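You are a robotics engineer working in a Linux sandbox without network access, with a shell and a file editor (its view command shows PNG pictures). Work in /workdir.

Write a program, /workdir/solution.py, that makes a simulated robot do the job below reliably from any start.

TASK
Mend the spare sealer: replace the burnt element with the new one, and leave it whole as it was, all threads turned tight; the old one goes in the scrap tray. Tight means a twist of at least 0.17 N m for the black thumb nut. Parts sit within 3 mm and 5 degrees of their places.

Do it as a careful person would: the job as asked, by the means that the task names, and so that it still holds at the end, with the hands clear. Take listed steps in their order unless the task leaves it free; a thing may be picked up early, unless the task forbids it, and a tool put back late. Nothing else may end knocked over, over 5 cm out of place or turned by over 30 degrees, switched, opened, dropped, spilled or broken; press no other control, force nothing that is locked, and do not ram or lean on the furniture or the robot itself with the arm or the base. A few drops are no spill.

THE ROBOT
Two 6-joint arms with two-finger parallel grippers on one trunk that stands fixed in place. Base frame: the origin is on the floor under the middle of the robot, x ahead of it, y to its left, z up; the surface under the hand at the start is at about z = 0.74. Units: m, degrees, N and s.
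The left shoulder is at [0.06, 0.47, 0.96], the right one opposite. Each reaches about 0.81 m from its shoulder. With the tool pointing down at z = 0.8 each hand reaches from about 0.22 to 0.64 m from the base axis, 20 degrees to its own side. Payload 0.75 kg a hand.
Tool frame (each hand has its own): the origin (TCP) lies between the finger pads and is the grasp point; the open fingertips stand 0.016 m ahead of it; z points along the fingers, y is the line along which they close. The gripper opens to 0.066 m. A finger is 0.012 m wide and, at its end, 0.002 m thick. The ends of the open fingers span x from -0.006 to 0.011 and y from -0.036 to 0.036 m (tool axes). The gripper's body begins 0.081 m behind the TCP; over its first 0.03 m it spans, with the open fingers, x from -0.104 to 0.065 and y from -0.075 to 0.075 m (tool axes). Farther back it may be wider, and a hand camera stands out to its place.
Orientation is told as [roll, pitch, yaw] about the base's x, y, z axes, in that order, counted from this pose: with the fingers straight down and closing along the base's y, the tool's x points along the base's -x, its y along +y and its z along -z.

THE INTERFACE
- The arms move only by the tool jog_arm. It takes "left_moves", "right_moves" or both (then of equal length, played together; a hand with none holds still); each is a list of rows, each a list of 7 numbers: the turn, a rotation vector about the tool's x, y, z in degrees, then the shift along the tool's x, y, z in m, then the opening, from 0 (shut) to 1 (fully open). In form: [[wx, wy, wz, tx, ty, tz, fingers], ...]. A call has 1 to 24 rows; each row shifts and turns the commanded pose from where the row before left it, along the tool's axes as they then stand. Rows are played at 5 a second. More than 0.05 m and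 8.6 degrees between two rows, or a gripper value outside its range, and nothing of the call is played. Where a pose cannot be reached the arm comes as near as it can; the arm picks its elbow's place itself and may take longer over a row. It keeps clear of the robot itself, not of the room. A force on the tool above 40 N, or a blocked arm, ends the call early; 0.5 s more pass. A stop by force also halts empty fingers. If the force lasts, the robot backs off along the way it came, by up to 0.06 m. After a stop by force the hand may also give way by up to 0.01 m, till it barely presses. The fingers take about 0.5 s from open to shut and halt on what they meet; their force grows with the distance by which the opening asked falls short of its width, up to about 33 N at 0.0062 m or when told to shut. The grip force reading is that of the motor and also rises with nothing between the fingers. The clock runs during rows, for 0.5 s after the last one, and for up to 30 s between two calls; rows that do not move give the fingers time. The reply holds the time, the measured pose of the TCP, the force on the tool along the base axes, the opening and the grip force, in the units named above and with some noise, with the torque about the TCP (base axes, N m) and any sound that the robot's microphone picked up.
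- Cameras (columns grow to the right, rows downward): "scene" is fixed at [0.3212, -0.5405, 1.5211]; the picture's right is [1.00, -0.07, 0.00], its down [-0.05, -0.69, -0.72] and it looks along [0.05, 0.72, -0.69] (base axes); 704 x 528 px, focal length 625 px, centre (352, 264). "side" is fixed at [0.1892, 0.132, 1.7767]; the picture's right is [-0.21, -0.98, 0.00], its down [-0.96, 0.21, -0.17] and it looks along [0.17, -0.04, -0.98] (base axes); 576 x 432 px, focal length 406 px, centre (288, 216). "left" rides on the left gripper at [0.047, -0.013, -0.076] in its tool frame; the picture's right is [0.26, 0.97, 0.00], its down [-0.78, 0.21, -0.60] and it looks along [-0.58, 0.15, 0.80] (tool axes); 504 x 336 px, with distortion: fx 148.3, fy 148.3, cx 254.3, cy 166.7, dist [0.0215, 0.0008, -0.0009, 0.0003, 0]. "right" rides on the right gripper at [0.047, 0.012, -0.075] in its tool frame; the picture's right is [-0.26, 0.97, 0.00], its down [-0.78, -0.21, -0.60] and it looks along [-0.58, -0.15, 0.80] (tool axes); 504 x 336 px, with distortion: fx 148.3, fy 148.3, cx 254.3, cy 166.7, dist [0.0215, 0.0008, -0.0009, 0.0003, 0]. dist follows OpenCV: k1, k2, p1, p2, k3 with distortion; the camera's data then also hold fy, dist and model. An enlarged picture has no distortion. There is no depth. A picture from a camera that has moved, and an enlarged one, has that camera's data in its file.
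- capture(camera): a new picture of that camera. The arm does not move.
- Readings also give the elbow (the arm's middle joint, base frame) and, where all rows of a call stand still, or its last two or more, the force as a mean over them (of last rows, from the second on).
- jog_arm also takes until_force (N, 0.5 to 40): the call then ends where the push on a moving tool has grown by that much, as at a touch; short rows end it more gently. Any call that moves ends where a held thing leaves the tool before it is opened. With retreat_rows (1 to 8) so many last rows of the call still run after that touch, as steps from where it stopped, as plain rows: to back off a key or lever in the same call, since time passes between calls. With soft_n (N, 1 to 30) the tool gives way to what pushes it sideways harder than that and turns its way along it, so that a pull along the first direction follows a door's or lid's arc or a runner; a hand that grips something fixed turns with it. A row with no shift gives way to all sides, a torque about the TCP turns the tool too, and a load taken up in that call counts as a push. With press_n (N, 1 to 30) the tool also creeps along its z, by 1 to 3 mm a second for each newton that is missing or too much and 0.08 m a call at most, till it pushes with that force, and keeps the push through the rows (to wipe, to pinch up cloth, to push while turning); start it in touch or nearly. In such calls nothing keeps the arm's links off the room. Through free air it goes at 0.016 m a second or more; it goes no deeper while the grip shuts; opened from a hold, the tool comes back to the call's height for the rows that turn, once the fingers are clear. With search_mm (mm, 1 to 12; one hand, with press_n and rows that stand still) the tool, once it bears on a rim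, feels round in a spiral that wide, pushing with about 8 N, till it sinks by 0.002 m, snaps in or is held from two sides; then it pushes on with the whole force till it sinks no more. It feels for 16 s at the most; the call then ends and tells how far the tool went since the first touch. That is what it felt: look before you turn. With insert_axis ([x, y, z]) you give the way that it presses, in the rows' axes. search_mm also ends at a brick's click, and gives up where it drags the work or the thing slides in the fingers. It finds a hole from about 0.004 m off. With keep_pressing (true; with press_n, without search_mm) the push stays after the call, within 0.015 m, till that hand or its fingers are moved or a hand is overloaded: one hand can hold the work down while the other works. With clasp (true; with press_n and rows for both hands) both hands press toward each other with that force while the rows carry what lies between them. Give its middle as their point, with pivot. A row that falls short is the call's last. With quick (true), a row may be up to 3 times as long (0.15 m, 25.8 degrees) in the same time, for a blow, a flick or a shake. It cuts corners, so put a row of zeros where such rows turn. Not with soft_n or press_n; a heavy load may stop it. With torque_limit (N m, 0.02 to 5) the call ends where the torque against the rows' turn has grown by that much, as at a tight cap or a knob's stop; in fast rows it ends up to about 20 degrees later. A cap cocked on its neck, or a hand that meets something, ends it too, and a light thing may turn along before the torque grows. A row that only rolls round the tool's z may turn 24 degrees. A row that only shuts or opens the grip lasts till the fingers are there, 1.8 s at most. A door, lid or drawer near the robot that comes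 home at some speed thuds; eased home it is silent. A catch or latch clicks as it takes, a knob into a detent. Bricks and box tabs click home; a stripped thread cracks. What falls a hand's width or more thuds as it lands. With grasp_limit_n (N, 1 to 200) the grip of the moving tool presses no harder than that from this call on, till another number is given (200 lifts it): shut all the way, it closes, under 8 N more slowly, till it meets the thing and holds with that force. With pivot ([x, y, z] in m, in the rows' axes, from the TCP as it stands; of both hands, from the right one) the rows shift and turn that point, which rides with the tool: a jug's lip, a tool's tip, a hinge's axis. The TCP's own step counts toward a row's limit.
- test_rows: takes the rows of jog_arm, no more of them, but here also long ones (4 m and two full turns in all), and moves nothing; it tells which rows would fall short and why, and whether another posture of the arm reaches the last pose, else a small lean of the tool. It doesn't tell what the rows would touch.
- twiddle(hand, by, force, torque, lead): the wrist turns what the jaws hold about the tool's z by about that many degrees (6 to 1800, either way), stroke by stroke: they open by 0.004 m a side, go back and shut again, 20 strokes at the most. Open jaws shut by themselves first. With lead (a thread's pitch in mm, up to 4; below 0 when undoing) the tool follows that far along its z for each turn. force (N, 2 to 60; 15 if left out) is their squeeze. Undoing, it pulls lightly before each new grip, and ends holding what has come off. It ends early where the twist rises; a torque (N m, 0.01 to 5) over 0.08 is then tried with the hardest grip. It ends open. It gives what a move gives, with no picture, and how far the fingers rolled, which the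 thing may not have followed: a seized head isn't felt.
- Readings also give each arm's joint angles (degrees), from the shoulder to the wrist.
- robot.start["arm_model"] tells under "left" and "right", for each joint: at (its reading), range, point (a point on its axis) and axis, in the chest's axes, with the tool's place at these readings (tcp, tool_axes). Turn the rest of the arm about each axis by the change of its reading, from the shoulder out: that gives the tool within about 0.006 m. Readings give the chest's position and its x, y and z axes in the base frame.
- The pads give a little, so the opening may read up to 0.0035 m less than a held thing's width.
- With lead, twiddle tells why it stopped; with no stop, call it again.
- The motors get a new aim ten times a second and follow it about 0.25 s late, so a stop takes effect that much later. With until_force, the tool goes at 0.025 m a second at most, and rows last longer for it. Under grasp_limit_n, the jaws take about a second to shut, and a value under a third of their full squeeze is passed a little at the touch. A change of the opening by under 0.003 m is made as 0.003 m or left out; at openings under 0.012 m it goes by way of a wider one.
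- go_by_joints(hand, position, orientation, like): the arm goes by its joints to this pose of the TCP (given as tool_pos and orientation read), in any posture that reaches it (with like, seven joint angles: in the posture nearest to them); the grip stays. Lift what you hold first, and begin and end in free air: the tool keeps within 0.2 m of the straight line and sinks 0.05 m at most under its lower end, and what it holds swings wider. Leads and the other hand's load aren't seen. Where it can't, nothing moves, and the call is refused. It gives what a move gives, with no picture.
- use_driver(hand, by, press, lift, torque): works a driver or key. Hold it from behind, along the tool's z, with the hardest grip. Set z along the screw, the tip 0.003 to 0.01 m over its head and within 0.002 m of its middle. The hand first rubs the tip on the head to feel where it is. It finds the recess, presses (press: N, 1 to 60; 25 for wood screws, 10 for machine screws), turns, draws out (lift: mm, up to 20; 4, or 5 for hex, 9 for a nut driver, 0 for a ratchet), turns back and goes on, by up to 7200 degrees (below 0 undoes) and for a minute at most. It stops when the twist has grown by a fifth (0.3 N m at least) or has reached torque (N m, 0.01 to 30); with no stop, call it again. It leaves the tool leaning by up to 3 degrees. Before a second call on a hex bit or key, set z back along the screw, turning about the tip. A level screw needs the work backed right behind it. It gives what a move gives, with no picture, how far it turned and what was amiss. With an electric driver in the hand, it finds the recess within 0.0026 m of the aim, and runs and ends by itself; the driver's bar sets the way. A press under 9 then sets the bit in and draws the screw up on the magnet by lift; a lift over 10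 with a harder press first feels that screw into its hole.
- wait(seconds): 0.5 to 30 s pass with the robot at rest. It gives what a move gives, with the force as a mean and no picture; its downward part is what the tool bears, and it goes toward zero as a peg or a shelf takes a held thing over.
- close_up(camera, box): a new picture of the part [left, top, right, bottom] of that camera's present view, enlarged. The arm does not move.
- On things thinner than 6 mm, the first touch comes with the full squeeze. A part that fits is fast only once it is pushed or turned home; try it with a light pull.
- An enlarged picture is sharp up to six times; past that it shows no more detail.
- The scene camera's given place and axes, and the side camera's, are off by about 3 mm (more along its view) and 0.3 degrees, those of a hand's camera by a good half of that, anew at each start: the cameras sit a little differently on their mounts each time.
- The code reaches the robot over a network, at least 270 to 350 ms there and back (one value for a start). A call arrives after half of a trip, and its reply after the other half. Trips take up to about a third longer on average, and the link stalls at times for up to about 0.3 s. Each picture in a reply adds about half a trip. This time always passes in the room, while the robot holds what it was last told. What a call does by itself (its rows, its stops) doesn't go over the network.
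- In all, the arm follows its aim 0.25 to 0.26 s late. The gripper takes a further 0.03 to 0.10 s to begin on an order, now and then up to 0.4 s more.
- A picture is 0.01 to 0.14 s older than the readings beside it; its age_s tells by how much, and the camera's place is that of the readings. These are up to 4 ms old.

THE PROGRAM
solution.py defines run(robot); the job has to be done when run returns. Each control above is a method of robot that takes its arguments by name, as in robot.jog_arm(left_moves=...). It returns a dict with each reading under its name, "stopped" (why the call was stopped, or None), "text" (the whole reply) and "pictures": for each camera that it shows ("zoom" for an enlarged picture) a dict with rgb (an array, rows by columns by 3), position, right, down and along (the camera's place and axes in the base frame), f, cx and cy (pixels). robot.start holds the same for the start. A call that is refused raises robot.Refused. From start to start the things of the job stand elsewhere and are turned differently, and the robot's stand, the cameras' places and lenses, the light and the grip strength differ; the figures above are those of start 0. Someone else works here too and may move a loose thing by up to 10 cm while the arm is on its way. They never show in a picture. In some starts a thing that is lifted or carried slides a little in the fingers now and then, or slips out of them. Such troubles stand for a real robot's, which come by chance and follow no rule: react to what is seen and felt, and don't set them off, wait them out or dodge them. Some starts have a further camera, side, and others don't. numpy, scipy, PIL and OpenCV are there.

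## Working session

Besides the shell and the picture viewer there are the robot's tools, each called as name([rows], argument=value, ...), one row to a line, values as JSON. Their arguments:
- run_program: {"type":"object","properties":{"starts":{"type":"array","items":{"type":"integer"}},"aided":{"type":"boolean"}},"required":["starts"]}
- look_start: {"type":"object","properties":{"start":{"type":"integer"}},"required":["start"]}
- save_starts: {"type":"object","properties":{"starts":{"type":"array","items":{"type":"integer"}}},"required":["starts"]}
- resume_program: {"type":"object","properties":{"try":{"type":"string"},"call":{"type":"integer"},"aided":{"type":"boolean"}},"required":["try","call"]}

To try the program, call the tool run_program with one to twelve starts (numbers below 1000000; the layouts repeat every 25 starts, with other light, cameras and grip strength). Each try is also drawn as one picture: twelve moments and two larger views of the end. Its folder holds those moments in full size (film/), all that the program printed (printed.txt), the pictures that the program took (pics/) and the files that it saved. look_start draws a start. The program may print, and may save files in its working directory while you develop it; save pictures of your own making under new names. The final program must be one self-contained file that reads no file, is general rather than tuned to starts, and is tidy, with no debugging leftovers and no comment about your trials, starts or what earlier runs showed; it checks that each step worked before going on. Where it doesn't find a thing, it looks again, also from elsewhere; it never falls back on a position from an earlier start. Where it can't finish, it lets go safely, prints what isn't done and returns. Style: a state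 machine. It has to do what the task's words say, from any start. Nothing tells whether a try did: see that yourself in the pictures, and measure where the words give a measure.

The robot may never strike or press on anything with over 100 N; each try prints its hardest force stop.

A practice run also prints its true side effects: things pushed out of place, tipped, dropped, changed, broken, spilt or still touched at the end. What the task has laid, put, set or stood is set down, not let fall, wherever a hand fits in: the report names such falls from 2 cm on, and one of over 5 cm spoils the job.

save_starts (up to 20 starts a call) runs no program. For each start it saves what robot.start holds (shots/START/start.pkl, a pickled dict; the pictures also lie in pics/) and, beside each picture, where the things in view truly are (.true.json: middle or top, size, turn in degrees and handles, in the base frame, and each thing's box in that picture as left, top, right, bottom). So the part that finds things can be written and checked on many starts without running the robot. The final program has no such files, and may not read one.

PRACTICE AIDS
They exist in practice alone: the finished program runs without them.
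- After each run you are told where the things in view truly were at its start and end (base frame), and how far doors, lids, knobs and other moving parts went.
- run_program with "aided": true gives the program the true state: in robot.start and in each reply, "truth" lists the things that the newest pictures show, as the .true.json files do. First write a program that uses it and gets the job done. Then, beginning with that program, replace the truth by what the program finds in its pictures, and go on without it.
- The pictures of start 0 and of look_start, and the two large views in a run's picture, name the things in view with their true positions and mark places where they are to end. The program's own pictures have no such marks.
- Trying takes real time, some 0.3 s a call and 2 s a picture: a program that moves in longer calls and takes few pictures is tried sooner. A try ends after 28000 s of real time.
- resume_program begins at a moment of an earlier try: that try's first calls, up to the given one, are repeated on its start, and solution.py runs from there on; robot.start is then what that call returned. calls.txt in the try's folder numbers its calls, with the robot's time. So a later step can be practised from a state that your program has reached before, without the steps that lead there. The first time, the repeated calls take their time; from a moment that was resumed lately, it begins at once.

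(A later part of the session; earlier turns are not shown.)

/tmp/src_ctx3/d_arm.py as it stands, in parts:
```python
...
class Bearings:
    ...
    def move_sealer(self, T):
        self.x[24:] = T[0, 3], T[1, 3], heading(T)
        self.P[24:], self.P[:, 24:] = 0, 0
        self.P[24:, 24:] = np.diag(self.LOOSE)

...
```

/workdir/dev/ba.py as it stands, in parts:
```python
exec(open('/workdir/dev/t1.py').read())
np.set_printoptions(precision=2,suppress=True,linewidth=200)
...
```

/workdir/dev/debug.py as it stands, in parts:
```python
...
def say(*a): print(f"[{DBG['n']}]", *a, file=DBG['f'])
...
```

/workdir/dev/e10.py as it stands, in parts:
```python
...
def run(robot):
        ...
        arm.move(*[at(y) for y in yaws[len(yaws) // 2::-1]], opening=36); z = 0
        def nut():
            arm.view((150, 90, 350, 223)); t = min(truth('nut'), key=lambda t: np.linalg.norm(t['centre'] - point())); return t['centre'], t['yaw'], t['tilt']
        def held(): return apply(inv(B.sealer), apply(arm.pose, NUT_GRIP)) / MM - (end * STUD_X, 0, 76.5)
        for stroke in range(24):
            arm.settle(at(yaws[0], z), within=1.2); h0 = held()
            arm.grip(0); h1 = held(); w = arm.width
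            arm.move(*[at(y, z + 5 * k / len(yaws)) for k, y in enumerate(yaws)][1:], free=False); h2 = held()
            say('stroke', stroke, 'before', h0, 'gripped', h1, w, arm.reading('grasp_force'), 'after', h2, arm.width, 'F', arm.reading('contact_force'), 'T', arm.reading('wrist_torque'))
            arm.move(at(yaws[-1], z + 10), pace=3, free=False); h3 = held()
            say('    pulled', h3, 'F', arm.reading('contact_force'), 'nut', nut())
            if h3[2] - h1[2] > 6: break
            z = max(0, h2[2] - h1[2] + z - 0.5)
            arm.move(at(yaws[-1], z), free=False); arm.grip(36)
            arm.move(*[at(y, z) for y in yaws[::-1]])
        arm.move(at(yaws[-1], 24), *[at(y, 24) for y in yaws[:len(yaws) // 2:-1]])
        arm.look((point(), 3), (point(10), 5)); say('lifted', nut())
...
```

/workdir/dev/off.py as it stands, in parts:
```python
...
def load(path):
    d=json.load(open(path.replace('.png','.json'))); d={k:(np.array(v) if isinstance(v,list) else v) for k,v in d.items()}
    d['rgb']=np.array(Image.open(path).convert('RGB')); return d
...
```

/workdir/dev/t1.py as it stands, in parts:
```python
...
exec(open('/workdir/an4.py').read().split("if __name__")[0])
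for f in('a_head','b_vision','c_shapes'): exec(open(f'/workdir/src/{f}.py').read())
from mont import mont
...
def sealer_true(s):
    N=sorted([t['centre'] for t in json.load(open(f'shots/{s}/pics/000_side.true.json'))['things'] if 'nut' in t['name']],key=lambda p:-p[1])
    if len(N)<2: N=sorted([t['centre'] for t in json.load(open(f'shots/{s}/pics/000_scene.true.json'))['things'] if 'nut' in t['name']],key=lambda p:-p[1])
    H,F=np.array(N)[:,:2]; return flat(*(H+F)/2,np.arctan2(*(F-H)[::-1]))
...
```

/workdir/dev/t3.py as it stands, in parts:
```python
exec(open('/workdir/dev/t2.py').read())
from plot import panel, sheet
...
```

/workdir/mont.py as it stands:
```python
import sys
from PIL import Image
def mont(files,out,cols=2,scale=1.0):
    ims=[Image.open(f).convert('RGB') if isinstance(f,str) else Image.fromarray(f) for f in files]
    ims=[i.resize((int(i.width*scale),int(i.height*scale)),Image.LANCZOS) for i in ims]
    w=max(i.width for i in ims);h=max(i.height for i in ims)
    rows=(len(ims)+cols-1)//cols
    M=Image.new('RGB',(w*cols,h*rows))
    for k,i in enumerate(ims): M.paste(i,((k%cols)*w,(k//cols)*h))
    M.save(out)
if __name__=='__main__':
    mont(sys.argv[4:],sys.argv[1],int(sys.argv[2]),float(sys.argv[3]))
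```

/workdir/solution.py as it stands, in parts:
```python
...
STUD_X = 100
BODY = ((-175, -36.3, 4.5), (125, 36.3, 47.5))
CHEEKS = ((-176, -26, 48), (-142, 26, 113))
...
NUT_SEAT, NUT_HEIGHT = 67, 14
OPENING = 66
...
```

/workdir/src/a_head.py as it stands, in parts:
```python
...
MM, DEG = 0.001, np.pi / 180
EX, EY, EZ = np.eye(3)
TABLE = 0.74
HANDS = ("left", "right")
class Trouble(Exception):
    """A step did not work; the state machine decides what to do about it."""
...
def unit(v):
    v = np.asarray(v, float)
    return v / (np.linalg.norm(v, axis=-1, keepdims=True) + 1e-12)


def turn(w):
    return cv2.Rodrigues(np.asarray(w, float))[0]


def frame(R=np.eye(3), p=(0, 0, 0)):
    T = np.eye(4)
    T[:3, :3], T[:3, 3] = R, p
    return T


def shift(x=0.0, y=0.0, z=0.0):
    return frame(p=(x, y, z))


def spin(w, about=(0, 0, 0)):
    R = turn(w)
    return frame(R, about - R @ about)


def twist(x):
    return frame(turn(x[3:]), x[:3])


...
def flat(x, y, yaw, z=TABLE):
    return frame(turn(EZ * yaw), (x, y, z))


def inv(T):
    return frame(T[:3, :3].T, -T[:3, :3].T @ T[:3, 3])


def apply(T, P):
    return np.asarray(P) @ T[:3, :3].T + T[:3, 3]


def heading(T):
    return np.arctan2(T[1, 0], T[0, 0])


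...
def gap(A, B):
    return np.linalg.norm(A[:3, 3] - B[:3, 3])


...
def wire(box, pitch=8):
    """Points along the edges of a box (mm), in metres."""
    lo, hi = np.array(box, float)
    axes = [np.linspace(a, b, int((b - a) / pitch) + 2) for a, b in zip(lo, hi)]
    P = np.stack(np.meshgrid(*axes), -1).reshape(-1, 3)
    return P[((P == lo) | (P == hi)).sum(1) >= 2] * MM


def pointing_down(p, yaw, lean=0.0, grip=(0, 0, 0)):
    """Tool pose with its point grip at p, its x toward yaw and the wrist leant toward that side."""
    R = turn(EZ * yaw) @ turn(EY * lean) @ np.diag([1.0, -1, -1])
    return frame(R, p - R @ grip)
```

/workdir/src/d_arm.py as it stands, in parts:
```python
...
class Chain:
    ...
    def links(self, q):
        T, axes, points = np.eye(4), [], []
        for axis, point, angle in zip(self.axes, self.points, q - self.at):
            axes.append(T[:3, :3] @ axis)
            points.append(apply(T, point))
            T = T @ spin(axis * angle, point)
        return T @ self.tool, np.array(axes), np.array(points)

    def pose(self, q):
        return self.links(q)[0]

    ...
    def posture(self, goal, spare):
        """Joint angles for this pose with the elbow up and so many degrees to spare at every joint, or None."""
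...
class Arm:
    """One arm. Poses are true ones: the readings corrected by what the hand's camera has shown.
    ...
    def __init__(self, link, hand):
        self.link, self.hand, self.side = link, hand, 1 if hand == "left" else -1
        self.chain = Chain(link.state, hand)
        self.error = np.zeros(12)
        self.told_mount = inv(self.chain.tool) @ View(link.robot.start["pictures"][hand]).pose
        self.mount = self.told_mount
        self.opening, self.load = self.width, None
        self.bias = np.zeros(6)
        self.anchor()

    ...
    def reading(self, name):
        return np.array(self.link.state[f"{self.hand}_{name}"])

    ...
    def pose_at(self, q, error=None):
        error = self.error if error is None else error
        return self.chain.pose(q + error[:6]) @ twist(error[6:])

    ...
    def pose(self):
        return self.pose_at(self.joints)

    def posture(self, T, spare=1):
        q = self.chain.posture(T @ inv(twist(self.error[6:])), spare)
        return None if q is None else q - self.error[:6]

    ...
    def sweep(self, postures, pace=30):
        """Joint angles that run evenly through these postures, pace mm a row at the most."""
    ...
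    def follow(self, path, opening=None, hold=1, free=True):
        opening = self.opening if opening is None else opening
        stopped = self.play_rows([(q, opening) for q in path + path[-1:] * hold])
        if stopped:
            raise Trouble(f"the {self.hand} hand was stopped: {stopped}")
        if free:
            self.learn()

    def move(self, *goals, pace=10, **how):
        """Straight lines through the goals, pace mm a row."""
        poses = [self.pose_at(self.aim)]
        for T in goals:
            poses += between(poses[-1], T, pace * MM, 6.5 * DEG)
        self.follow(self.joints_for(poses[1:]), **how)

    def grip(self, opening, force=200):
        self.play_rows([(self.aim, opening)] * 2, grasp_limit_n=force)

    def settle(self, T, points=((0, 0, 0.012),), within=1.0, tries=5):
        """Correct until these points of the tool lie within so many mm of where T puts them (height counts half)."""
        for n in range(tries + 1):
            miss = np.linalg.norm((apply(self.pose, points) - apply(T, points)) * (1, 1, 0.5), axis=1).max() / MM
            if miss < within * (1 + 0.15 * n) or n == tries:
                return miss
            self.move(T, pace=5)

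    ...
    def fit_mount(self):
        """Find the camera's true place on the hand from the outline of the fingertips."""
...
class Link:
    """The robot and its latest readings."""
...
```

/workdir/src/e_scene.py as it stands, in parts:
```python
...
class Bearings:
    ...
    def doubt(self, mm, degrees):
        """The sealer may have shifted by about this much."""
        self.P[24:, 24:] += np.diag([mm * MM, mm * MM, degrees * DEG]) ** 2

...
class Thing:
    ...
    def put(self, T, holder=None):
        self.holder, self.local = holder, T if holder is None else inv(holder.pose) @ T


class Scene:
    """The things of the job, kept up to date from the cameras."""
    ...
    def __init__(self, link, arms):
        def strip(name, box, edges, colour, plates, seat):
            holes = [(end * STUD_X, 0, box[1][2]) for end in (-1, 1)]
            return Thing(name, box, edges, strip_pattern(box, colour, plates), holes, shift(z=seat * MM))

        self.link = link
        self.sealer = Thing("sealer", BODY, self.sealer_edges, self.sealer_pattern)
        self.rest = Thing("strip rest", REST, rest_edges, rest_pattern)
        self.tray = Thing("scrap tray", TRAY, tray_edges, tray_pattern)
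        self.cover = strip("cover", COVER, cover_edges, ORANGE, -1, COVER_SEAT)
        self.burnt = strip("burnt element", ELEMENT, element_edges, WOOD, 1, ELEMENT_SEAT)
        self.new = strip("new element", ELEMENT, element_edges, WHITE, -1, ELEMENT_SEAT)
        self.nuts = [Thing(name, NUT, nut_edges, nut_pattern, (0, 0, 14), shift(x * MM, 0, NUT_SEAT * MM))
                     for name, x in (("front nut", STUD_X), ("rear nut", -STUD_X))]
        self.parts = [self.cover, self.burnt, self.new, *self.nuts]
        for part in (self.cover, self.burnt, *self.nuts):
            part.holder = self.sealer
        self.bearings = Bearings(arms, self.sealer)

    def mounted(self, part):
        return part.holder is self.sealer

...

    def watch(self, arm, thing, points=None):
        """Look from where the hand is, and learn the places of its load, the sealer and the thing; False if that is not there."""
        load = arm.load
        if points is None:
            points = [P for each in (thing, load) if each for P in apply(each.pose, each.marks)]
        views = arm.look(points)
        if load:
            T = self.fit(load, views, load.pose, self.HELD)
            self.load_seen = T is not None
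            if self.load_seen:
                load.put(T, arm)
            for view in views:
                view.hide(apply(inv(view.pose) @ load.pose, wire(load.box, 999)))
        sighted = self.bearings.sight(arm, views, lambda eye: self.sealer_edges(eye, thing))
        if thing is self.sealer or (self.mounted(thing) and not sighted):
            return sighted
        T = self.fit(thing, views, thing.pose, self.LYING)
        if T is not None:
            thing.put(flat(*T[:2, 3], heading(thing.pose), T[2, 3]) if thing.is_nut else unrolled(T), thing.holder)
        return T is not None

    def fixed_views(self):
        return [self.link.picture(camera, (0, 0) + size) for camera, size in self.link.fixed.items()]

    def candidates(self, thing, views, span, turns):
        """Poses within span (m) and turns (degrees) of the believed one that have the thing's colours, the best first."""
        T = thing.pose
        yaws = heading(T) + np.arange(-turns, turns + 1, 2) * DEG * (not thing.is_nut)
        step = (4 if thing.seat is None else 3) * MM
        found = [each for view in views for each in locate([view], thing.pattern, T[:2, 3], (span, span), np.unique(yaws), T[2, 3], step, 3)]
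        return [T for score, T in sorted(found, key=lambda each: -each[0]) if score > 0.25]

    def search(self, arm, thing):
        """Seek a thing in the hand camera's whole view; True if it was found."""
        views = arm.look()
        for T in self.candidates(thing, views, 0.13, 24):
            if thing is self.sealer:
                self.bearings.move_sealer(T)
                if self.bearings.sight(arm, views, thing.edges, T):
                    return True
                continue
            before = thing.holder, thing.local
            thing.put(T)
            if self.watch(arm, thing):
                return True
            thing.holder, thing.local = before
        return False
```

```bash
cd /workdir; cat > src/f_room.py <<'E'


# ---------------------------------------------------------------- keeping clear

NUT_GRIP = np.array([3.5, 0, 11]) * MM
TRAVEL_HEIGHT = TABLE + 89 * MM


def box_distance(P, boxes):
    boxes = np.array(boxes)[:, :, None] * MM
    outside = np.maximum(np.maximum(boxes[:, 0] - P, P - boxes[:, 1]), 0)
    return np.sqrt((outside ** 2).sum(-1).min())


def nut_grasp(underside, yaw, lean):
    """The tool pose that holds an upright nut with the fingertips' lowest corner 4.5 mm above its underside."""
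    return pointing_down(underside + EZ * (4.5 + 4.5 * np.cos(lean) + 5 * abs(np.sin(lean))) * MM, yaw, lean, NUT_GRIP)


def holds(part):
    """Tool poses in the part's frame by which it can be held, the best first.

    A strip is taken off its middle, so that the hand's camera sees one hole from above and the other between the fingers.
    """
    if part.is_nut:
        return [nut_grasp(np.zeros(3), 0, lean * DEG) for lean in (0, -10, 10, -20, 20, -29, 29, 38)]
    return [pointing_down(np.array([x, 0, part.box[1, 2] - 7 + 5 * abs(np.sin(lean))]) * MM, 0, lean, (0.004, 0, 0.0155))
            for lean in np.array([0, 10, 20, -10, 30, 38]) * DEG for x in (42, 28, 10)]


def gape(part):
    """The opening (mm) with which the fingers pass the part."""
    return 2 * part.box[1, 1] + 13


class Room:
    """Keeps the hands, their loads and the forearms off the sealer, the leaflet behind it and the loose things."""

    HAND = (((-16, -76, -98), (16, 76, -69)), ((16, -25, -98), (65, 25, -70)),
            ((-104, -24, -135), (-20, 24, -88)), ((-30, -30, -230), (30, 30, -96)))
    CORNERS = np.vstack([wire(box, 999) for box in HAND])
    FINGERS = ((-4, 10, 6, 8, 16), (-7, 12, 10, 0, 8), (-11, 13, 17, -12, 0), (-16, 17, 22, -26, -12), (-28, 25, 26, -69, -26))
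    RAISED = frame(turn(-115 * DEG * EY), (-159 * MM, 0, 100 * MM))
    TALL = np.vstack([wire(CHEEKS), apply(RAISED, wire(((0, -16, -8), (295, 16, 35)))),
                      apply(RAISED, wire(((85, -8, -33), (240, 8, -8)))),
                      [(x * MM, (175 + 0.7 * z) * MM, z * MM) for x in range(-250, 300, 25) for z in range(0, 270, 25)]])
    LOW = np.vstack([wire(BODY), wire(((-110, -10, 48), (110, 10, 67)))]
                    + [wire(((x - 10, -10, 67), (x + 10, 10, 82))) for x in (-STUD_X, STUD_X)])
    STAND = np.array([(x, y, z) for x, z in ((0.13, 0.82), (0.178, 0.82), (0.178, 0.79)) for y in np.arange(-0.6, 0.6, 0.015)])
    MARGIN = 12 * MM

    def __init__(self, scene):
        self.scene, self.sealer = scene, scene.sealer

    def fingers(self, opening):
        return [((x0, -opening / 2 - y, z0), (x1, opening / 2 + y, z1)) for x0, x1, y, z0, z1 in self.FINGERS]

    def clearance(self, arm, q, opening):
        T, _, points = arm.chain.links(q + arm.error[:6])
        T = T @ twist(arm.error[6:])
        here = inv(T) @ self.sealer.pose
        tall, stand = apply(here, self.TALL), apply(inv(T), self.STAND)
        found = [box_distance(np.vstack([tall, stand, apply(here, self.LOW)]), self.HAND),
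                 box_distance(np.vstack([tall, stand]), self.fingers(opening)) + 6 * MM,
                 apply(T, self.CORNERS)[:, 2].min() - TABLE - 22 * MM]
        if arm.load:
            found.append(box_distance(apply(inv(arm.load.local), np.vstack([tall, stand])), [arm.load.box]))
        elbow, wrist = apply(inv(self.sealer.pose), points[[2, 4]])
        along = np.clip((self.TALL - elbow) @ (wrist - elbow) / np.sum((wrist - elbow) ** 2), 0, 1)
        found.append(np.linalg.norm(self.TALL - elbow - along[:, None] * (wrist - elbow), axis=1).min() - 45 * MM)
        return min(found)

    def allows(self, arm, opening, *poses, spare=5):
        for T in poses:
            q = arm.posture(T, spare)
            if q is None or self.clearance(arm, q, opening) < self.MARGIN:
                return False
        return True

    def lowest(self, arm, T):
        """The height of the lowest point of the fingertips and their load, with the tool at T."""
        P = [apply(T, (0.004, 0, 0.016))]
        if arm.load:
            P += list(apply(T @ arm.load.local, wire(arm.load.box, 999)))
        return np.min(P, 0)[2]

    def above(self, arm, T):
        """T, raised to where the hand and its load pass over everything but the press arm."""
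        return shift(z=max(0.0, TRAVEL_HEIGHT - self.lowest(arm, T))) @ T

    def route(self, arm, goal, opening):
        """Joint angles on a clear way to the goal."""
        start, end = arm.pose_at(arm.aim), arm.posture(goal)
        if end is None:
            raise Trouble(f"the {arm.hand} hand cannot reach there")
        floor = min(self.lowest(arm, start), self.lowest(arm, goal), TRAVEL_HEIGHT) - 4 * MM
        margin = min(self.MARGIN, *[self.clearance(arm, q, opening) - 2 * MM for q in (arm.aim, end)])
        away = self.sealer.pose[:3, :3]
        for detour in ((0, 0, 0), (0, 0, 30), (30, -30, 10), (0, -60, 10), (60, 0, 10), (60, -60, 20), (0, -120, 20), (50, -150, 50)):
            stops = [arm.posture(shift(*away @ detour * MM) @ T) for T in (start, goal)] if any(detour) else []
            for vias in [[q] for q in stops] + [stops]:
                if all(q is not None for q in vias):
                    path = arm.sweep([arm.aim, *vias, end])
                    if all(self.lowest(arm, arm.pose_at(q)) > floor and self.clearance(arm, q, opening) > margin for q in path):
                        return path
        raise Trouble(f"there is no clear way for the {arm.hand} hand")

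    def travel(self, arm, goal, opening=None):
        opening = arm.opening if opening is None or arm.load else opening
        arm.follow(self.route(arm, goal, max(opening, arm.width)), opening)

    def vantages(self, arm, target, distance):
        """Poses from which the hand's camera sees the target from the robot's side, the most upright first."""
        home = np.arctan2(*(arm.chain.shoulder - target)[1::-1]) % (2 * np.pi)
        for lean in np.array([10, 20, 30, 0, 40, 50, -15, 60]) * DEG:
            for share in (0.3, 0.0, 0.6, 1.0, -0.5, -1.0):
                eye = arm.mount[:3, 3] + distance * unit((-0.18, 0, 1))
                T = self.above(arm, pointing_down(target, np.pi + share * (home - np.pi), lean, eye))
                if self.allows(arm, OPENING, T, shift(0.015, 0, 0) @ T):
                    yield T
                    break

    def standoff(self, arm, T, opening):
        """A clear pose some way above T."""
        for step in (0, 0, 45), (20, 0, 40), (10, -30, 35), (40, 0, 25), (0, 0, 20), (20, -20, 15):
            above = shift(*self.sealer.pose[:3, :3] @ step * MM) @ T
            if self.allows(arm, opening, above):
                return above
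        return T

    def strokes(self, arm, nut):
        """Ways to turn a nut: merit, lean, and the tool's yaws from the clockwise end on."""
        point = nut.pose[:3, 3]
        yaws = np.arctan2(*(arm.chain.shoulder - point)[1::-1]) + np.arange(-175, 176, 6.25) * DEG
        for lean in np.array([0, 10, -10, 20, -20, 29, -29, 36, -36, 42]) * DEG:
            best, run = [], []
            for yaw in yaws:
                T = nut_grasp(point, yaw, lean)
                run = run + [yaw] if self.allows(arm, gape(nut), T, self.above(arm, T)) else []
                best = max(best, run, key=len)
            trim = max(0, (len(best) - 29) // 2)
            best = np.array(best[trim:len(best) - trim])
            if len(best) > 4:
                yield np.ptp(best) - abs(lean), lean, best

    def turned(self, arm, part, T):
        """The poses that look just like T, those that suit the arm best first."""
        if part.is_nut:
            home = np.arctan2(*(arm.chain.shoulder - T[:3, 3])[1::-1])
            return [flat(*T[:2, 3], home + d * DEG, T[2, 3]) for d in sorted(range(-165, 181, 15), key=abs)]
        return sorted([T, T @ spin(np.pi * EZ)], key=lambda each: -arm.side * each[1, 0])

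    def neighbours(self, part):
        """Points on the sealer's body and on the parts that lie about, but this one."""
        loose = [each for each in self.scene.parts if each is not part and not self.scene.mounted(each)]
        return np.vstack([apply(each.pose, wire(each.box, 6)) for each in loose + [self.sealer]])

    def fits(self, arm, part, T, hold):
        """Whether the hand can come down on the part at T, or with it."""
        tool, rest, tray = T @ hold, self.scene.rest, self.scene.tray
        P = np.vstack([self.neighbours(part), apply(tray.pose, wire(TRAY, 6))] + [apply(rest.pose, wire(rail, 6)) for rail in RAILS])
        return (box_distance(apply(inv(tool), P), self.fingers(gape(part))) > 2 * MM
                and self.allows(arm, gape(part), tool, shift(z=max(0.0, TRAVEL_HEIGHT - T[2, 3])) @ tool))

    def spot(self, arm, part, hold, goal, now):
        """A free pose for the part in the goal's frame that the hand reaches with this hold, or None."""
        if goal is self.sealer:
            spots = [part.seat]
        elif goal is self.scene.tray:
            spots = [shift(x * MM, lean / 3 * MM, 8 * MM) @ spin(lean * DEG * EX) for lean in (0, 10, 20) for x in (0, -10, 10)]
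        elif part.is_nut:
            spots = [shift(x * MM, y * MM, 5 * MM) for y in (-4, 8, 25) for x in (20, -20, 35, -35, 0)]
        else:
            spots = [shift(x * MM, y * MM, 16 * MM) for y in (42, 34, 27, -42) for x in (0, 15, -15)]
        others = self.neighbours(part)
        for spot in spots:
            if goal is self.sealer or box_distance(apply(inv(goal.pose @ spot), others), [part.box]) > (14 if part.is_nut else 7) * MM:
                for T in self.turned(arm, part, goal.pose @ spot):
                    if (part.is_nut or T[:3, 0] @ now[:3, 0] > -0.3) and self.fits(arm, part, T, hold):
                        return inv(goal.pose) @ T
        return None
E
cat > src/g_job.py <<'E'


# ---------------------------------------------------------------- the job

class Missing(Trouble):
    def __init__(self, thing):
        super().__init__(f"the {thing.name} is not where it was")
        self.thing = thing


class Job:
    """The state machine. A state does one step and checks it, or raises Trouble; decide picks the state that follows."""

    PATIENCE = 9

    def __init__(self, robot):
        self.link = Link(robot)
        self.arms = [Arm(self.link, hand) for hand in HANDS]
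        self.scene = scene = Scene(self.link, self.arms)
        self.room = Room(scene)
        front, rear = scene.nuts
        self.tasks = [(front, scene.rest), (rear, scene.rest), (scene.cover, scene.rest), (scene.burnt, scene.tray),
                      (scene.new, scene.sealer), (scene.cover, scene.sealer), (rear, scene.sealer), (front, scene.sealer)]
        self.arm, self.surveyed, self.uncalibrated, self.missing, self.troubles = self.arms[0], False, list(self.arms), [], 0

    def run(self):
        state = self.survey
        while state:
            try:
                state()
                state = self.decide()
            except Trouble as why:
                print(f"{state.__name__}: {why}")
                self.troubles += 1
                if isinstance(why, Missing):
                    self.missing.insert(0, why.thing)
                state = self.back_off if self.troubles <= self.PATIENCE else None

    def decide(self):
        if not self.surveyed:
            return self.survey
        if self.uncalibrated:
            return self.calibrate
        if self.missing:
            return self.search
        if not self.tasks:
            return None
        part, goal = self.tasks[0]
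        if self.arm.load:
            return self.fit if goal is self.scene.sealer else self.set_down
        if part.is_nut and self.scene.mounted(part):
            return self.tighten if goal is self.scene.sealer else self.undo
        return self.take

    def task_done(self):
        self.tasks.pop(0)
        self.troubles = 0

    # ------------------------------------------------------------ pieces of the states

    def use(self, arm):
        if arm is not self.arm:
            self.room.travel(self.arm, self.arm.home)
            self.arm = arm

    def look(self, thing):
        if not self.scene.watch(self.arm, thing):
            raise Missing(self.scene.sealer if self.scene.mounted(thing) else thing)

    def rise(self, pace=10):
        self.arm.move(self.room.above(self.arm, self.arm.pose_at(self.arm.aim)), pace=pace)

    def close_in(self, thing, aim, height, opening):
        """Come from above to height mm over the tool pose aim(), which follows what is seen of the thing on the way."""
        arm, room, planned = self.arm, self.room, aim()
        room.travel(arm, room.standoff(arm, room.above(arm, planned), opening), opening)
        self.look(thing)
        if gap(planned, aim()) > 20 * MM:
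            raise Trouble(f"the {thing.name} has moved")
        low = shift(z=height * MM) @ aim()
        room.travel(arm, room.above(arm, low))
        if self.room.lowest(arm, low) < TRAVEL_HEIGHT:
            arm.move(low)
        self.look(thing)

    def seize(self, part, force=200):
        self.arm.grip(0, force)
        if abs(self.arm.width + 0.7 - 2 * part.box[1, 1]) > 3:
            raise Trouble(f"the fingers did not close on the {part.name}")

    def carry(self, part):
        part.put(part.pose, self.arm)
        part.local[1, 3] = 0
        self.arm.load = part

    def release(self, holder):
        part, self.arm.load = self.arm.load, None
        part.put(part.pose, holder)
        self.arm.grip(gape(part) - 4)

    def misfit(self, part, height=0.0):
        """How far (mm) the part's holes are from their studs, sideways and above its seat raised by height mm."""
        holes = apply(inv(self.scene.sealer.pose) @ part.pose, part.marks)
        studs = apply(part.seat, part.marks)
        d = (holes[np.argsort(holes[:, 0])] - studs) / MM
        return np.hypot(d[:, 0], d[:, 1]).max(), np.abs(d[:, 2] - height).max()

    def prepare_turning(self, nut, way, suits=lambda arm, lean: True):
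        """Choose a hand and its strokes (way 1 undoes), and bring it to the start of the first: lean, yaws."""
        options = sorted([(*each, arm) for arm in self.arms for each in self.room.strokes(arm, nut)], key=lambda each: -each[0])
        choice = next((each for each in options if suits(each[3], each[1])), None)
        if choice is None:
            raise Trouble(f"no hand can turn the {nut.name}")
        _, lean, yaws, arm = choice
        yaws = yaws[::way]
        self.use(arm)
        self.close_in(nut, lambda: nut_grasp(nut.pose[:3, 3], yaws[-1], lean), 18, gape(nut))
        arm.move(*[nut_grasp(nut.pose[:3, 3] + 18 * MM * EZ, yaw, lean) for yaw in yaws[::-1]], pace=20)
        self.look(nut)
        arm.settle(nut_grasp(nut.pose[:3, 3] + 15 * MM * EZ, yaws[0], lean), within=1.5)
        arm.move(nut_grasp(nut.pose[:3, 3], yaws[0], lean), pace=5)
        return lean, yaws

    def stroke(self, nut, lean, yaws, force, pull):
        """Grip the nut and turn it, pulling it up by pull mm (or pressing); returns how far the hand rose (mm)."""
        arm = self.arm
        self.look(nut)
        poses = [nut_grasp(nut.pose[:3, 3] + z * MM * EZ, yaw, lean) for yaw, z in zip(yaws, np.linspace(0, pull, len(yaws)))]
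        arm.settle(poses[0], within=1.2)
        self.seize(nut, force)
        before = arm.pose[2, 3]
        arm.move(*poses[1:], pace=20, free=False)
        self.scene.bearings.doubt(2, 1)
        return (arm.pose[2, 3] - before) / MM

    def swing_back(self, nut, lean, yaws):
        poses = [nut_grasp(nut.pose[:3, 3], yaw, lean) for yaw in yaws[::-1]]
        self.arm.move(poses[0], opening=gape(nut), hold=2, free=False)
        self.arm.move(*poses[1:], pace=20)

    # ------------------------------------------------------------ the states

    def survey(self):
        """Take the hands out of the fixed cameras' way and find the things roughly."""
        scene = self.scene
        for arm in self.arms:
            _, y, z = arm.pose[:3, 3]
            arm.move(pointing_down(np.array([arm.home[0, 3], y, max(z, 0.98)]), np.pi), arm.home, pace=35)
        views = scene.fixed_views()
        scene.sealer.put(flat(0.45, 0, -np.pi / 2))
        for thing, around, height in ((scene.sealer, scene.sealer, 0), (scene.rest, scene.sealer, 0),
                                      (scene.tray, scene.sealer, 0), (scene.new, scene.rest, 16)):
            thing.put(shift(z=height * MM) @ around.pose)
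            found = scene.candidates(thing, views, 0.12 if thing is scene.new else 0.28, 40)
            if found:
                thing.put(found[0])
            if thing is scene.sealer and not found:
                raise Trouble("the sealer is not to be seen")
        scene.bearings.move_sealer(scene.sealer.pose)
        scene.new.put(scene.new.pose, scene.rest)
        self.surveyed, self.missing = True, [scene.rest, scene.new]

    def calibrate(self):
        """Find where a hand's camera sits, and by the sight of the sealer where the hand truly is."""
        arm, sealer = self.uncalibrated[0], self.scene.sealer
        self.use(arm)
        for T in self.room.vantages(arm, apply(sealer.pose, (0.02, 0, 0.05)), 0.25):
            self.room.travel(arm, T)
            if arm.fit_mount() and self.scene.search(arm, sealer):
                self.uncalibrated.pop(0)
                return
        raise Trouble(f"the {arm.hand} hand's camera shows no sealer")

    def search(self):
        """Look for a missing thing from above its last place, then where the fixed cameras suggest."""
        thing, scene, arm = self.missing[0], self.scene, self.arm

        def places():
            last = thing.pose
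            yield last
            self.room.travel(arm, arm.home)
            yield from scene.candidates(thing, scene.fixed_views(), 0.25, 90)[:3]
            yield from [shift(x, y) @ last for x, y in ((0, 0.1), (0, -0.1), (0.1, 0), (-0.08, 0))]

        found = scene.search(arm, thing)
        for T in [] if found else places():
            vantage = next(self.room.vantages(arm, T[:3, 3], 0.22), None)
            if vantage is not None:
                self.room.travel(arm, vantage, OPENING)
                found = scene.search(arm, thing, T)
                if found:
                    break
        if not found:
            raise Trouble(f"the {thing.name} is not to be found")
        self.missing.pop(0)

    def undo(self):
        nut, goal = self.tasks[0]
        lean, yaws = self.prepare_turning(
            nut, 1, lambda arm, lean: self.room.spot(arm, nut, nut_grasp(np.zeros(3), 0, lean), goal, nut.pose) is not None)
        for turns in np.arange(1, 10 * 2 * np.pi / np.ptp(yaws)) * np.ptp(yaws) / (2 * np.pi):
            nearly_off = turns > 4.5 or nut.local[2, 3] > (NUT_SEAT + 3) * MM
            rose = self.stroke(nut, lean, yaws, 200, 5 * nearly_off)
            if nearly_off and rose > 2.5:
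                nut.put(self.arm.pose @ inv(nut_grasp(np.zeros(3), 0, lean)))
                self.carry(nut)
                self.rise(pace=4)
                return
            self.swing_back(nut, lean, yaws)
        raise Trouble(f"the {nut.name} does not come off")

    def take(self):
        part, goal = self.tasks[0]
        arms = sorted(self.arms, key=lambda arm: np.linalg.norm(arm.chain.shoulder - (part.pose + goal.pose)[:3, 3] / 2))
        ways = ((arm, hold, T) for hold in holds(part) for arm in arms for T in self.room.turned(arm, part, part.pose)
                if self.room.fits(arm, part, T, hold))
        way = next((way for way in ways if self.room.spot(way[0], part, way[1], goal, way[2]) is not None), None)
        if way is None:
            raise Trouble(f"no hand can bring the {part.name} to the {goal.name}")
        arm, hold, T = way
        part.put(T, part.holder)
        self.use(arm)
        self.close_in(part, lambda: part.pose @ hold, 18, gape(part))
        arm.settle(shift(z=14 * MM) @ part.pose @ hold, within=1.5)
        arm.move(part.pose @ hold, pace=4)
        arm.settle(part.pose @ hold, tries=2)
        self.seize(part)
        self.carry(part)
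        arm.move(shift(z=24 * MM) @ arm.pose_at(arm.aim), pace=3)
        self.rise()

    def destination(self):
        """A function that gives the tool pose at which the load lies on a free spot of the task's goal."""
        part, goal = self.tasks[0]
        spot = self.room.spot(self.arm, part, inv(part.local), goal, part.pose)
        if spot is None:
            raise Trouble(f"the {self.arm.hand} hand cannot bring the {part.name} to the {goal.name}")
        return lambda z=0: shift(z=z * MM) @ goal.pose @ spot @ inv(part.local)

    def set_down(self):
        (part, goal), arm = self.tasks[0], self.arm
        aim = self.destination()
        self.close_in(goal, aim, 30, arm.width)
        arm.settle(aim(22), within=2)
        arm.move(aim(-1), pace=4, free=False)
        self.release(goal)
        self.rise()
        self.look(part)
        if gap(part.pose, goal.pose) > 80 * MM:
            raise Trouble(f"the {part.name} missed the {goal.name}")
        self.task_done()

    def fit(self):
        """Lower the load onto its studs."""
        part, arm, sealer = self.arm.load, self.arm, self.scene.sealer
        aim = self.destination()
        hover = STUD_TOP + 5 - part.seat[2, 3] / MM - (7.5 if part is self.scene.cover else 0)
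        depth = 4.8 if part.is_nut else 0
        self.close_in(sealer, aim, hover + 3, arm.width)
        for _ in range(4):
            arm.settle(aim(hover), apply(part.local, part.marks), within=0.6)
            self.look(sealer)
            if self.misfit(part, hover)[0] < 1.0:
                break
        arm.move(aim(depth - 2), pace=2, free=False)
        self.look(sealer)
        aside, high = self.misfit(part, depth)
        say('fit', aside, high)
        if aside > 2.5 or high > 2.5:
            raise Trouble(f"the {part.name} did not go onto its studs")
        self.release(sealer)
        self.rise()
        self.look(part)
        aside, high = self.misfit(part, depth)
        say('fitted', aside, high)
        if aside > 2.5 or high > 1.5:
            part.put(part.pose)
            raise Trouble(f"the {part.name} is not seated")
        if not part.is_nut:
            self.task_done()

    def tighten(self):
        nut = self.tasks[0][0]
        lean, yaws = self.prepare_turning(nut, -1)
        for turns in np.arange(1, 7.5 * 2 * np.pi / np.ptp(yaws)) * np.ptp(yaws) / (2 * np.pi):
            rose = self.stroke(nut, lean, yaws, 10, -3)
            say('tighten', f'{turns:.2f} z {nut.local[2, 3] / MM:.2f} rose {rose:.1f} roll torque {self.arm.reading("wrist_torque") @ self.arm.pose[:3, 2]:.3f}', self.arm.reading('wrist_torque'), self.arm.reading('grasp_force'), self.arm.width)
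            self.swing_back(nut, lean, yaws)
        self.rise()
        self.task_done()

    def back_off(self):
        """After trouble: let go of what is not being carried, note what has slipped out, and rise."""
        arm, part = self.arm, self.arm.load
        if part and arm.width < 2 * part.box[1, 1] - 5:
            part.put(flat(*part.pose[:2, 3], heading(part.pose)))
            arm.load = None
            self.missing.insert(0, part)
        if not arm.load:
            arm.grip(max(arm.opening, min(OPENING, arm.width + 12)))
        if self.surveyed:
            self.rise(pace=5)


def run(robot):
    Job(robot).run()
E
python - <<'E'
s=open('src/d_arm.py').read()
s=s.replace('''        self.opening, self.load = self.width, None
''','''        self.home = pointing_down(np.array([0.26, 0.44 * self.side, 1.0]), np.pi)
        self.opening, self.load = self.width, None
''')
open('src/d_arm.py','w').write(s)
s=open('src/e_scene.py').read()
s=s.replace('''    def candidates(self, thing, views, span, turns):
        """Poses within span (m) and turns (degrees) of the believed one that have the thing's colours, the best first."""
        T = thing.pose
''','''    def candidates(self, thing, views, span, turns, near=None):
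        """Poses within span (m) and turns (degrees) of the believed one that have the thing's colours, the best first."""
        T = thing.pose if near is None else near
''')
s=s.replace('''    def search(self, arm, thing):''','''    def search(self, arm, thing, near=None):''').replace("self.candidates(thing, views, 0.13, 24)","self.candidates(thing, views, 0.13, 24, near)")
s=s.replace('''            thing.put(T)
            if self.watch''','''            thing.put(T, thing.holder)
            if self.watch''').replace("before = thing.holder, thing.local","before = thing.local").replace("thing.holder, thing.local = before","thing.local = before")
s=s.replace('''        if points is None:
            points = [P for each in (thing, load) if each for P in apply(each.pose, each.marks)]
        views = arm.look(points)''','''        views = arm.look([P for each in (thing, load) if each for P in apply(each.pose, each.marks)])''').replace("def watch(self, arm, thing, points=None):","def watch(self, arm, thing):")
open('src/e_scene.py','w').write(s)
E
cat > dev/t2.py <<'E'
exec(open('/workdir/dev/t1.py').read())
for f in('d_arm','e_scene','f_room','g_job'): exec(open(f'/workdir/src/{f}.py').read())
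class FakeRobot:
    def go_by_joints(s,**k): return {}
    def __init__(s,n): s.start=pickle.load(open(f'shots/{n}/start.pkl','rb'))
def tp(s,name,dz):
    for c in('side','scene'):
        for t in json.load(open(f'shots/{s}/pics/000_{c}.true.json'))['things']:
            if t['name']==name and 'centre' in t: return flat(*t['centre'][:2],(t['yaw']%180-180)*DEG,TABLE+dz*MM)
def world(n):
    J=Job(FakeRobot(n)); S=J.scene; S.bearings.move_sealer(sealer_true(n))
    S.rest.put(tp(n,'strip rest',0)); S.tray.put(tp(n,'scrap tray',0)); S.new.put(tp(n,'new element',16),S.rest); return J
np.set_printoptions(precision=1,suppress=True,linewidth=200)
E
cat > /tmp/p.py <<'E'
exec(open('dev/t2.py').read())
for n in range(12):
    J=world(n); S=J.scene; R=J.room; row=f'{n:2d} '; t=time.time()
    assert all(a.posture(a.home,5) is not None for a in J.arms)
    for part,goal in J.tasks:
        if part.is_nut and goal is S.rest:
            options = sorted([(*each, arm) for arm in J.arms for each in R.strokes(arm, part)], key=lambda each: -each[0])
            for k,(m,lean,yaws,arm) in enumerate(options):
                hold=nut_grasp(np.zeros(3),0,lean); spot=R.spot(arm,part,hold,goal,part.pose)
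                if spot is not None: break
            row+=f'{arm.hand[0]}{lean/DEG:.0f}/{np.ptp(yaws)/DEG:.0f}#{k} ({spot[0,3]/MM:.0f},{spot[1,3]/MM:.0f}) | '
        else:
            arms = sorted(J.arms, key=lambda arm: np.linalg.norm(arm.chain.shoulder - (part.pose + goal.pose)[:3, 3] / 2))
            ways = ((arm, hold, T) for hold in holds(part) for arm in arms for T in R.turned(arm, part, part.pose) if R.fits(arm, part, T, hold))
            way = next((way for way in ways if R.spot(way[0], part, way[1], goal, way[2]) is not None), None)
            if way is None: row+='NONE | '; part.put(goal.pose,goal); continue
            arm,hold,T=way; spot=R.spot(arm,part,hold,goal,T)
            row+=f'{arm.hand[0]}{np.arcsin(-hold[0,2])/DEG:.0f} u{hold[0,3]/MM:.0f} ({spot[0,3]/MM:.0f},{spot[1,3]/MM:.0f},{heading(spot)/DEG:.0f}) | '
        part.put(goal.pose@spot,goal)
    print(row,f'{time.time()-t:.0f}s',flush=True)
E
python /tmp/p.py
```

```text
 0 l20/150#0 (20,-4) | l-29/119#0 (-35,-4) | l-0 u38 (0,42,180) | NONE | l-0 u38 (0,0,180) | l-0 u38 (0,0,180) | l-10 u-5 (-100,-0,-150) | l-10 u-5 (100,0,103) |  6s
 1 r0/175#0 (20,-4) | r42/88#0 (-35,-4) | r-0 u38 (0,42,0) | r20 u44 (0,0,-0) | r-0 u38 (0,0,-0) | r-0 u38 (0,0,-0) | l-10 u-5 (-100,0,158) | r-0 u-4 (100,0,-40) |  7s
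 2 r20/150#0 (20,-4) | l-20/100#0 (-35,-4) | l-0 u38 (-0,42,180) | NONE | l-0 u38 (0,0,180) | l-0 u38 (0,0,180) | l-10 u-5 (-100,0,-145) | r-10 u-5 (100,0,-168) |  8s
 3 r20/138#0 (20,-4) | l-20/81#0 (-35,-4) | l-0 u38 (-0,42,180) | NONE | l-0 u38 (0,0,180) | l-0 u38 (0,0,180) | l-10 u-5 (-100,0,-148) | r-10 u-5 (100,0,161) |  8s
 4 r0/175#0 (20,-4) | r29/75#0 (-35,-4) | r-0 u38 (0,42,0) | NONE | r-0 u38 (0,0,-0) | r-0 u38 (0,0,-0) | r-10 u-5 (-100,0,174) | r-0 u-4 (100,0,-68) |  5s
 5 r10/175#0 (20,-4) | l-20/106#0 (-35,-4) | l-0 u38 (0,42,180) | NONE | l-0 u38 (0,0,180) | l-0 u38 (0,0,180) | l-10 u-5 (-100,0,-157) | r-0 u-4 (100,0,-118) |  7s
 6 r0/175#0 (20,-4) | r42/94#0 (-35,-4) | r-0 u38 (0,42,-0) | r-0 u38 (10,0,-0) | r-0 u38 (0,0,-0) | r-0 u38 (0,0,-0) | r-20 u-7 (-100,-0,-180) | r-0 u-4 (100,-0,-41) |  6s
 7 r10/175#1 (20,-4) | l-20/106#0 (-35,-4) | l-0 u24 (15,42,180) | NONE | l-0 u38 (0,0,180) | l-0 u24 (0,0,180) | l-10 u-5 (-100,0,-159) | r-10 u-5 (100,0,-135) |  8s
 8 r20/150#0 (20,-4) | l-20/106#0 (-35,-4) | l-0 u38 (0,42,180) | NONE | l-0 u38 (0,0,180) | l-0 u38 (0,0,180) | l-10 u-5 (-100,0,-155) | l-10 u-5 (100,0,73) |  6s
 9 l29/125#0 (20,-4) | l-29/119#0 (-35,-4) | l-0 u38 (-0,42,180) | NONE | l-0 u38 (0,0,180) | l-0 u38 (0,0,180) | l-10 u-5 (-100,0,-148) | l-10 u-5 (100,0,49) |  4s
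10 l29/113#0 (20,-4) | l-20/106#0 (-35,-4) | l-0 u38 (0,42,180) | NONE | l-0 u38 (0,0,180) | l-0 u38 (0,0,180) | l-10 u-5 (-100,0,-156) | l-20 u-7 (100,0,73) |  5s
11 r0/175#0 (20,-4) | r42/94#0 (-35,-4) | r-0 u38 (0,42,-0) | r20 u44 (0,0,0) | r-0 u38 (0,0,0) | r-0 u38 (0,0,0) | r-10 u-5 (-100,0,170) | r-0 u-4 (100,0,-55) |  3s
```

```bash
cd /workdir; cat > /tmp/p2.py <<'E'
exec(open('dev/t2.py').read())
for n in (0,2,3,4,5,7,8,9,10):
    J=world(n); S=J.scene; R=J.room; part=S.burnt; print(n,'tray',S.tray.pose[:2,3]*1000,'sealer',S.sealer.pose[:2,3]*1000,(inv(S.sealer.pose)@S.tray.pose)[:2,3]*1000)
    for arm in J.arms:
      row=''
      for roll in(0,15,30):
        for lean in(0,20,38):
            hold=pointing_down(np.array([42,0,-2+5*np.sin(lean*DEG)])*MM,0,lean*DEG,(0.004,0,0.0155))
            T=R.turned(arm,part,S.tray.pose@shift(0,roll/3*MM,8*MM)@spin(roll*DEG*EX))[0]; tool=T@hold
            q=arm.posture(tool,-8); q2=arm.posture(shift(z=.081)@tool,-8)
            f=box_distance(apply(inv(tool),apply(S.tray.pose,wire(TRAY,6))),R.fingers(gape(part)))/MM
            row+='   --    |' if q is None else f'{q[2]/DEG:3.0f}{R.clearance(arm,q,27)/MM:3.0f}{f:3.0f}|'
        row+='|'
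      print('  ',arm.hand[0],row)
E
python /tmp/p2.py; python - <<'E'
import json
for s in range(12):
    T=json.load(open(f'/workdir/shots/{s}/pics/000_side.true.json'))['things']+json.load(open(f'/workdir/shots/{s}/pics/000_scene.true.json'))['things']
    print(s,[(t['centre'],t['yaw']) for t in T if 'leaflet' in t['name']][:1],[(t['centre'],t['yaw']) for t in T if t['name']=='scrap tray' and 'centre' in t][:1])
E
```

```text
0 tray [568.  77.] sealer [454.5 102. ] [ 17.6 114.9]
   l    --    | 44 -6  4| 58-42  2|| 45 12  1| 65 10  1| 73-40  0|| 63  0  0| 79  0  0| 84-42  0||
   r    --    |   --    |   --    ||   --    |   --    |   --    ||   --    |   --    | 48  0  0||
2 tray [584.  77.] sealer [475.  62.] [ -8.4 109.7]
   l    --    | 46-38  4| 63-39  2|| 35  5  1| 64-17  1| 76-44  0|| 54  0  0| 76 -4  0| 85-43  0||
   r    --    |   --    |   --    ||   --    |   --    |   --    ||   --    |   --    |   --    ||
3 tray [577.  73.] sealer [472.5  52. ] [ 11.9 105.9]
   l    --    | 50-42  4| 67-43  2|| 37-13  1| 66-43  1| 79-36  0|| 55  0  0| 77-26  0| 87-43  0||
   r    --    |   --    |   --    ||   --    |   --    |   --    ||   --    |   --    |   --    ||
4 tray [593. -93.] sealer [ 480.  -100.5] [ 11.8 112.6]
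   l    --    |   --    |   --    ||   --    |   --    |   --    ||   --    |   --    |   --    ||
   r    --    |   --    | 44 14  2|| 38  7  1| 58  0  1| 64  0  0|| 60  0  0| 74  0  0| 76  0  0||
5 tray [589.  31.] sealer [470.  57.] [ 24.8 119.3]
   l    --    |   --    | 38-44  2||   --    | 45 -3  1| 58-41  0|| 36  0  0| 62  0  0| 71-45  0||
   r    --    |   --    |   --    ||   --    |   --    | 32  4  0||   --    | 40  0  0| 53  0  0||
7 tray [586.  46.] sealer [468.5  48. ] [  3.8 117.5]
   l    --    |   --    | 39-32  2||   --    | 49-24  1| 60-44  0|| 46  0  0| 66-13  0| 72-43  0||
   r    --    |   --    |   --    ||   --    |   --    | 32  2  0||   --    | 34  0  0| 52  0  0||
8 tray [549. 117.] sealer [434.   90.5] [ -2.9 118. ]
   l  48-14  7| 72-41  4| 84-41  2|| 65 13  1| 84-23  1| 93-43  0|| 75  0  0| 93-13  0|   --    ||
   r    --    |   --    |   --    ||   --    |   --    |   --    ||   --    |   --    |   --    ||
9 tray [592. 149.] sealer [485.5 124. ] [ -3.7 109.3]
   l  33 -3  7| 62-32  4| 75-43  2|| 57  7  1| 76-14  1| 86-40  0|| 70  0  0| 87 -6  0| 94-44  0||
   r    --    |   --    |   --    ||   --    |   --    |   --    ||   --    |   --    |   --    ||
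10 tray [585. 123.] sealer [471.   94.5] [  2.1 117.5]
   l    --    | 60-43  4| 74-34  2|| 52  5  1| 74-30  1| 85-43  0|| 66  0  0| 84-18  0| 93-43  0||
   r    --    |   --    |   --    ||   --    |   --    |   --    ||   --    |   --    |   --    ||
0 [([0.755, 0.056, 0.873], -82.0)] [([0.568, 0.077, 0.753], -90.0)]
1 [] [([0.562, -0.067, 0.753], -92.0)]
2 [] [([0.584, 0.077, 0.753], -80.0)]
3 [] [([0.577, 0.073, 0.753], -78.0)]
4 [] [([0.593, -0.093, 0.753], -87.0)]
5 [] [([0.589, 0.031, 0.753], -88.0)]
6 [([0.703, -0.25, 0.873], -99.0)] [([0.57, -0.123, 0.753], -99.0)]
7 [] [([0.586, 0.046, 0.753], -91.0)]
8 [] [([0.549, 0.117, 0.753], -77.0)]
9 [] [([0.592, 0.149, 0.753], -76.0)]
10 [] [([0.585, 0.123, 0.753], -76.0)]
11 [] [([0.589, -0.103, 0.753], -94.0)]
```

```bash
cd /workdir; cat > /tmp/p2.py <<'E'
exec(open('dev/t2.py').read())
import itertools
for n in map(int,sys.argv[1:]):
    J=world(n); S=J.scene; R=J.room; part=S.burnt; print(n,'tray',S.tray.pose[:2,3]*1000)
    for arm in J.arms:
      out=[]
      for lean,u in itertools.product((-30,-20,-10,0,10,20,30,40),(-40,-15,10,40,70)):
        hold=pointing_down(np.array([u,0,-2+5*abs(np.sin(lean*DEG))])*MM,0,lean*DEG,(0.004,0,0.0155))
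        if not R.fits(arm,part,R.turned(arm,part,part.pose)[0],hold): continue
        for roll,z in itertools.product((0,8,15,22),(10,20)):
            T=R.turned(arm,part,S.tray.pose@shift(0,roll/3*MM*(z<15),z*MM)@spin(roll*DEG*EX))[0]; tool=T@hold
            q=arm.posture(tool,1); q2=arm.posture(shift(z=(89-z)*MM)@tool,1)
            if q is None or q2 is None: continue
            f=box_distance(apply(inv(tool),apply(S.tray.pose,wire(TRAY,6))),R.fingers(21))/MM
            e=min(q[2],q2[2])/DEG; c=min(R.clearance(arm,q,27),R.clearance(arm,q2,27))/MM
            out.append((min((e-28)/2,c-12,3*(f-2)),lean,u,roll,z,e,c,f))
      for z in(10,20):
        o=sorted([x for x in out if x[4]==z],reverse=True); print('  ',arm.hand[0],z,sum(x[0]>0 for x in o),[tuple(int(round(v)) for v in x) for x in o[:3] if x[0]>-3])
E
python /tmp/p2.py 0 2 3 4 5 > /tmp/o1 & python /tmp/p2.py 7 8 9 10 > /tmp/o2; wait; echo "merit lean u roll z elbow clear finger"; cat /tmp/o1 /tmp/o2
```

```text
merit lean u roll z elbow clear finger
0 tray [568.  77.]
   l 10 13 [(8, 20, 10, 8, 10, 45, 20, 5), (7, 10, 40, 8, 10, 43, 21, 6), (6, 0, 70, 8, 10, 40, 21, 6)]
   l 20 17 [(9, 20, 10, 8, 20, 47, 23, 9), (8, 10, 40, 8, 20, 44, 26, 9), (7, 0, 70, 8, 20, 41, 28, 9)]
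   r 10 0 []
   r 20 2 [(3, 30, 70, 15, 20, 34, 18, 3), (1, 40, 70, 15, 20, 46, 18, 2)]
2 tray [584.  77.]
   l 10 0 []
   l 20 1 [(1, 0, 40, 15, 20, 32, 13, 7), (-1, 10, 10, 15, 20, 37, 11, 7), (-1, 10, 40, 15, 20, 52, 11, 7)]
   r 10 0 []
   r 20 0 []
3 tray [577.  73.]
   l 10 0 []
   l 20 0 []
   r 10 0 []
   r 20 0 []
4 tray [593. -93.]
   l 10 0 []
   l 20 0 []
   r 10 9 [(4, 30, -15, 8, 10, 37, 16, 5), (4, 30, 40, 0, 10, 36, 16, 5), (3, 40, 70, 0, 10, 50, 15, 4)]
   r 20 12 [(7, 40, 70, 0, 20, 50, 19, 10), (6, 30, 70, 0, 20, 44, 18, 11), (5, 30, -15, 8, 20, 39, 17, 8)]
5 tray [589.  31.]
   l 10 0 []
   l 20 1 [(0, 20, 10, 15, 20, 28, 16, 6), (-1, 10, 70, 15, 20, 42, 11, 7)]
   r 10 0 [(-2, 30, 70, 15, 10, 36, 20, 1)]
   r 20 2 [(4, 30, 70, 15, 20, 40, 23, 3), (1, 40, 70, 15, 20, 48, 18, 2)]
7 tray [586.  46.]
   l 10 0 [(-2, 0, 70, 22, 10, 43, 10, 3), (-2, 10, 40, 22, 10, 46, 10, 3), (-3, 10, 10, 22, 10, 32, 9, 3)]
   l 20 0 [(-3, 0, 70, 15, 20, 31, 9, 7)]
   r 10 0 []
   r 20 1 [(5, 40, 70, 8, 20, 38, 18, 5), (-2, 40, 70, 15, 20, 49, 10, 2)]
8 tray [549. 117.]
   l 10 9 [(7, 10, -40, 15, 10, 44, 19, 4), (6, 10, -15, 15, 10, 55, 18, 4), (6, 0, 10, 15, 10, 50, 18, 4)]
   l 20 14 [(6, 0, 10, 15, 20, 52, 18, 7), (6, 10, -40, 15, 20, 46, 18, 7), (6, 0, 40, 15, 20, 63, 18, 7)]
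   r 10 0 []
   r 20 0 []
9 tray [592. 149.]
   l 10 5 [(5, -10, 70, 8, 10, 40, 17, 5), (4, 0, 40, 8, 10, 43, 16, 6), (3, 10, -15, 8, 10, 33, 19, 6)]
   l 20 8 [(8, 0, 40, 8, 20, 45, 20, 9), (7, 20, -40, 8, 20, 42, 19, 9), (7, -10, 70, 8, 20, 41, 21, 9)]
   r 10 0 []
   r 20 0 []
10 tray [585. 123.]
   l 10 1 [(1, 0, 10, 15, 10, 31, 13, 4), (-2, 10, -15, 15, 10, 40, 10, 4), (-2, -10, 70, 22, 10, 54, 10, 3)]
   l 20 4 [(3, 0, 10, 15, 20, 35, 18, 7), (3, 10, -15, 15, 20, 42, 15, 7), (0, -10, 70, 15, 20, 47, 12, 7)]
   r 10 0 []
   r 20 0 []
```

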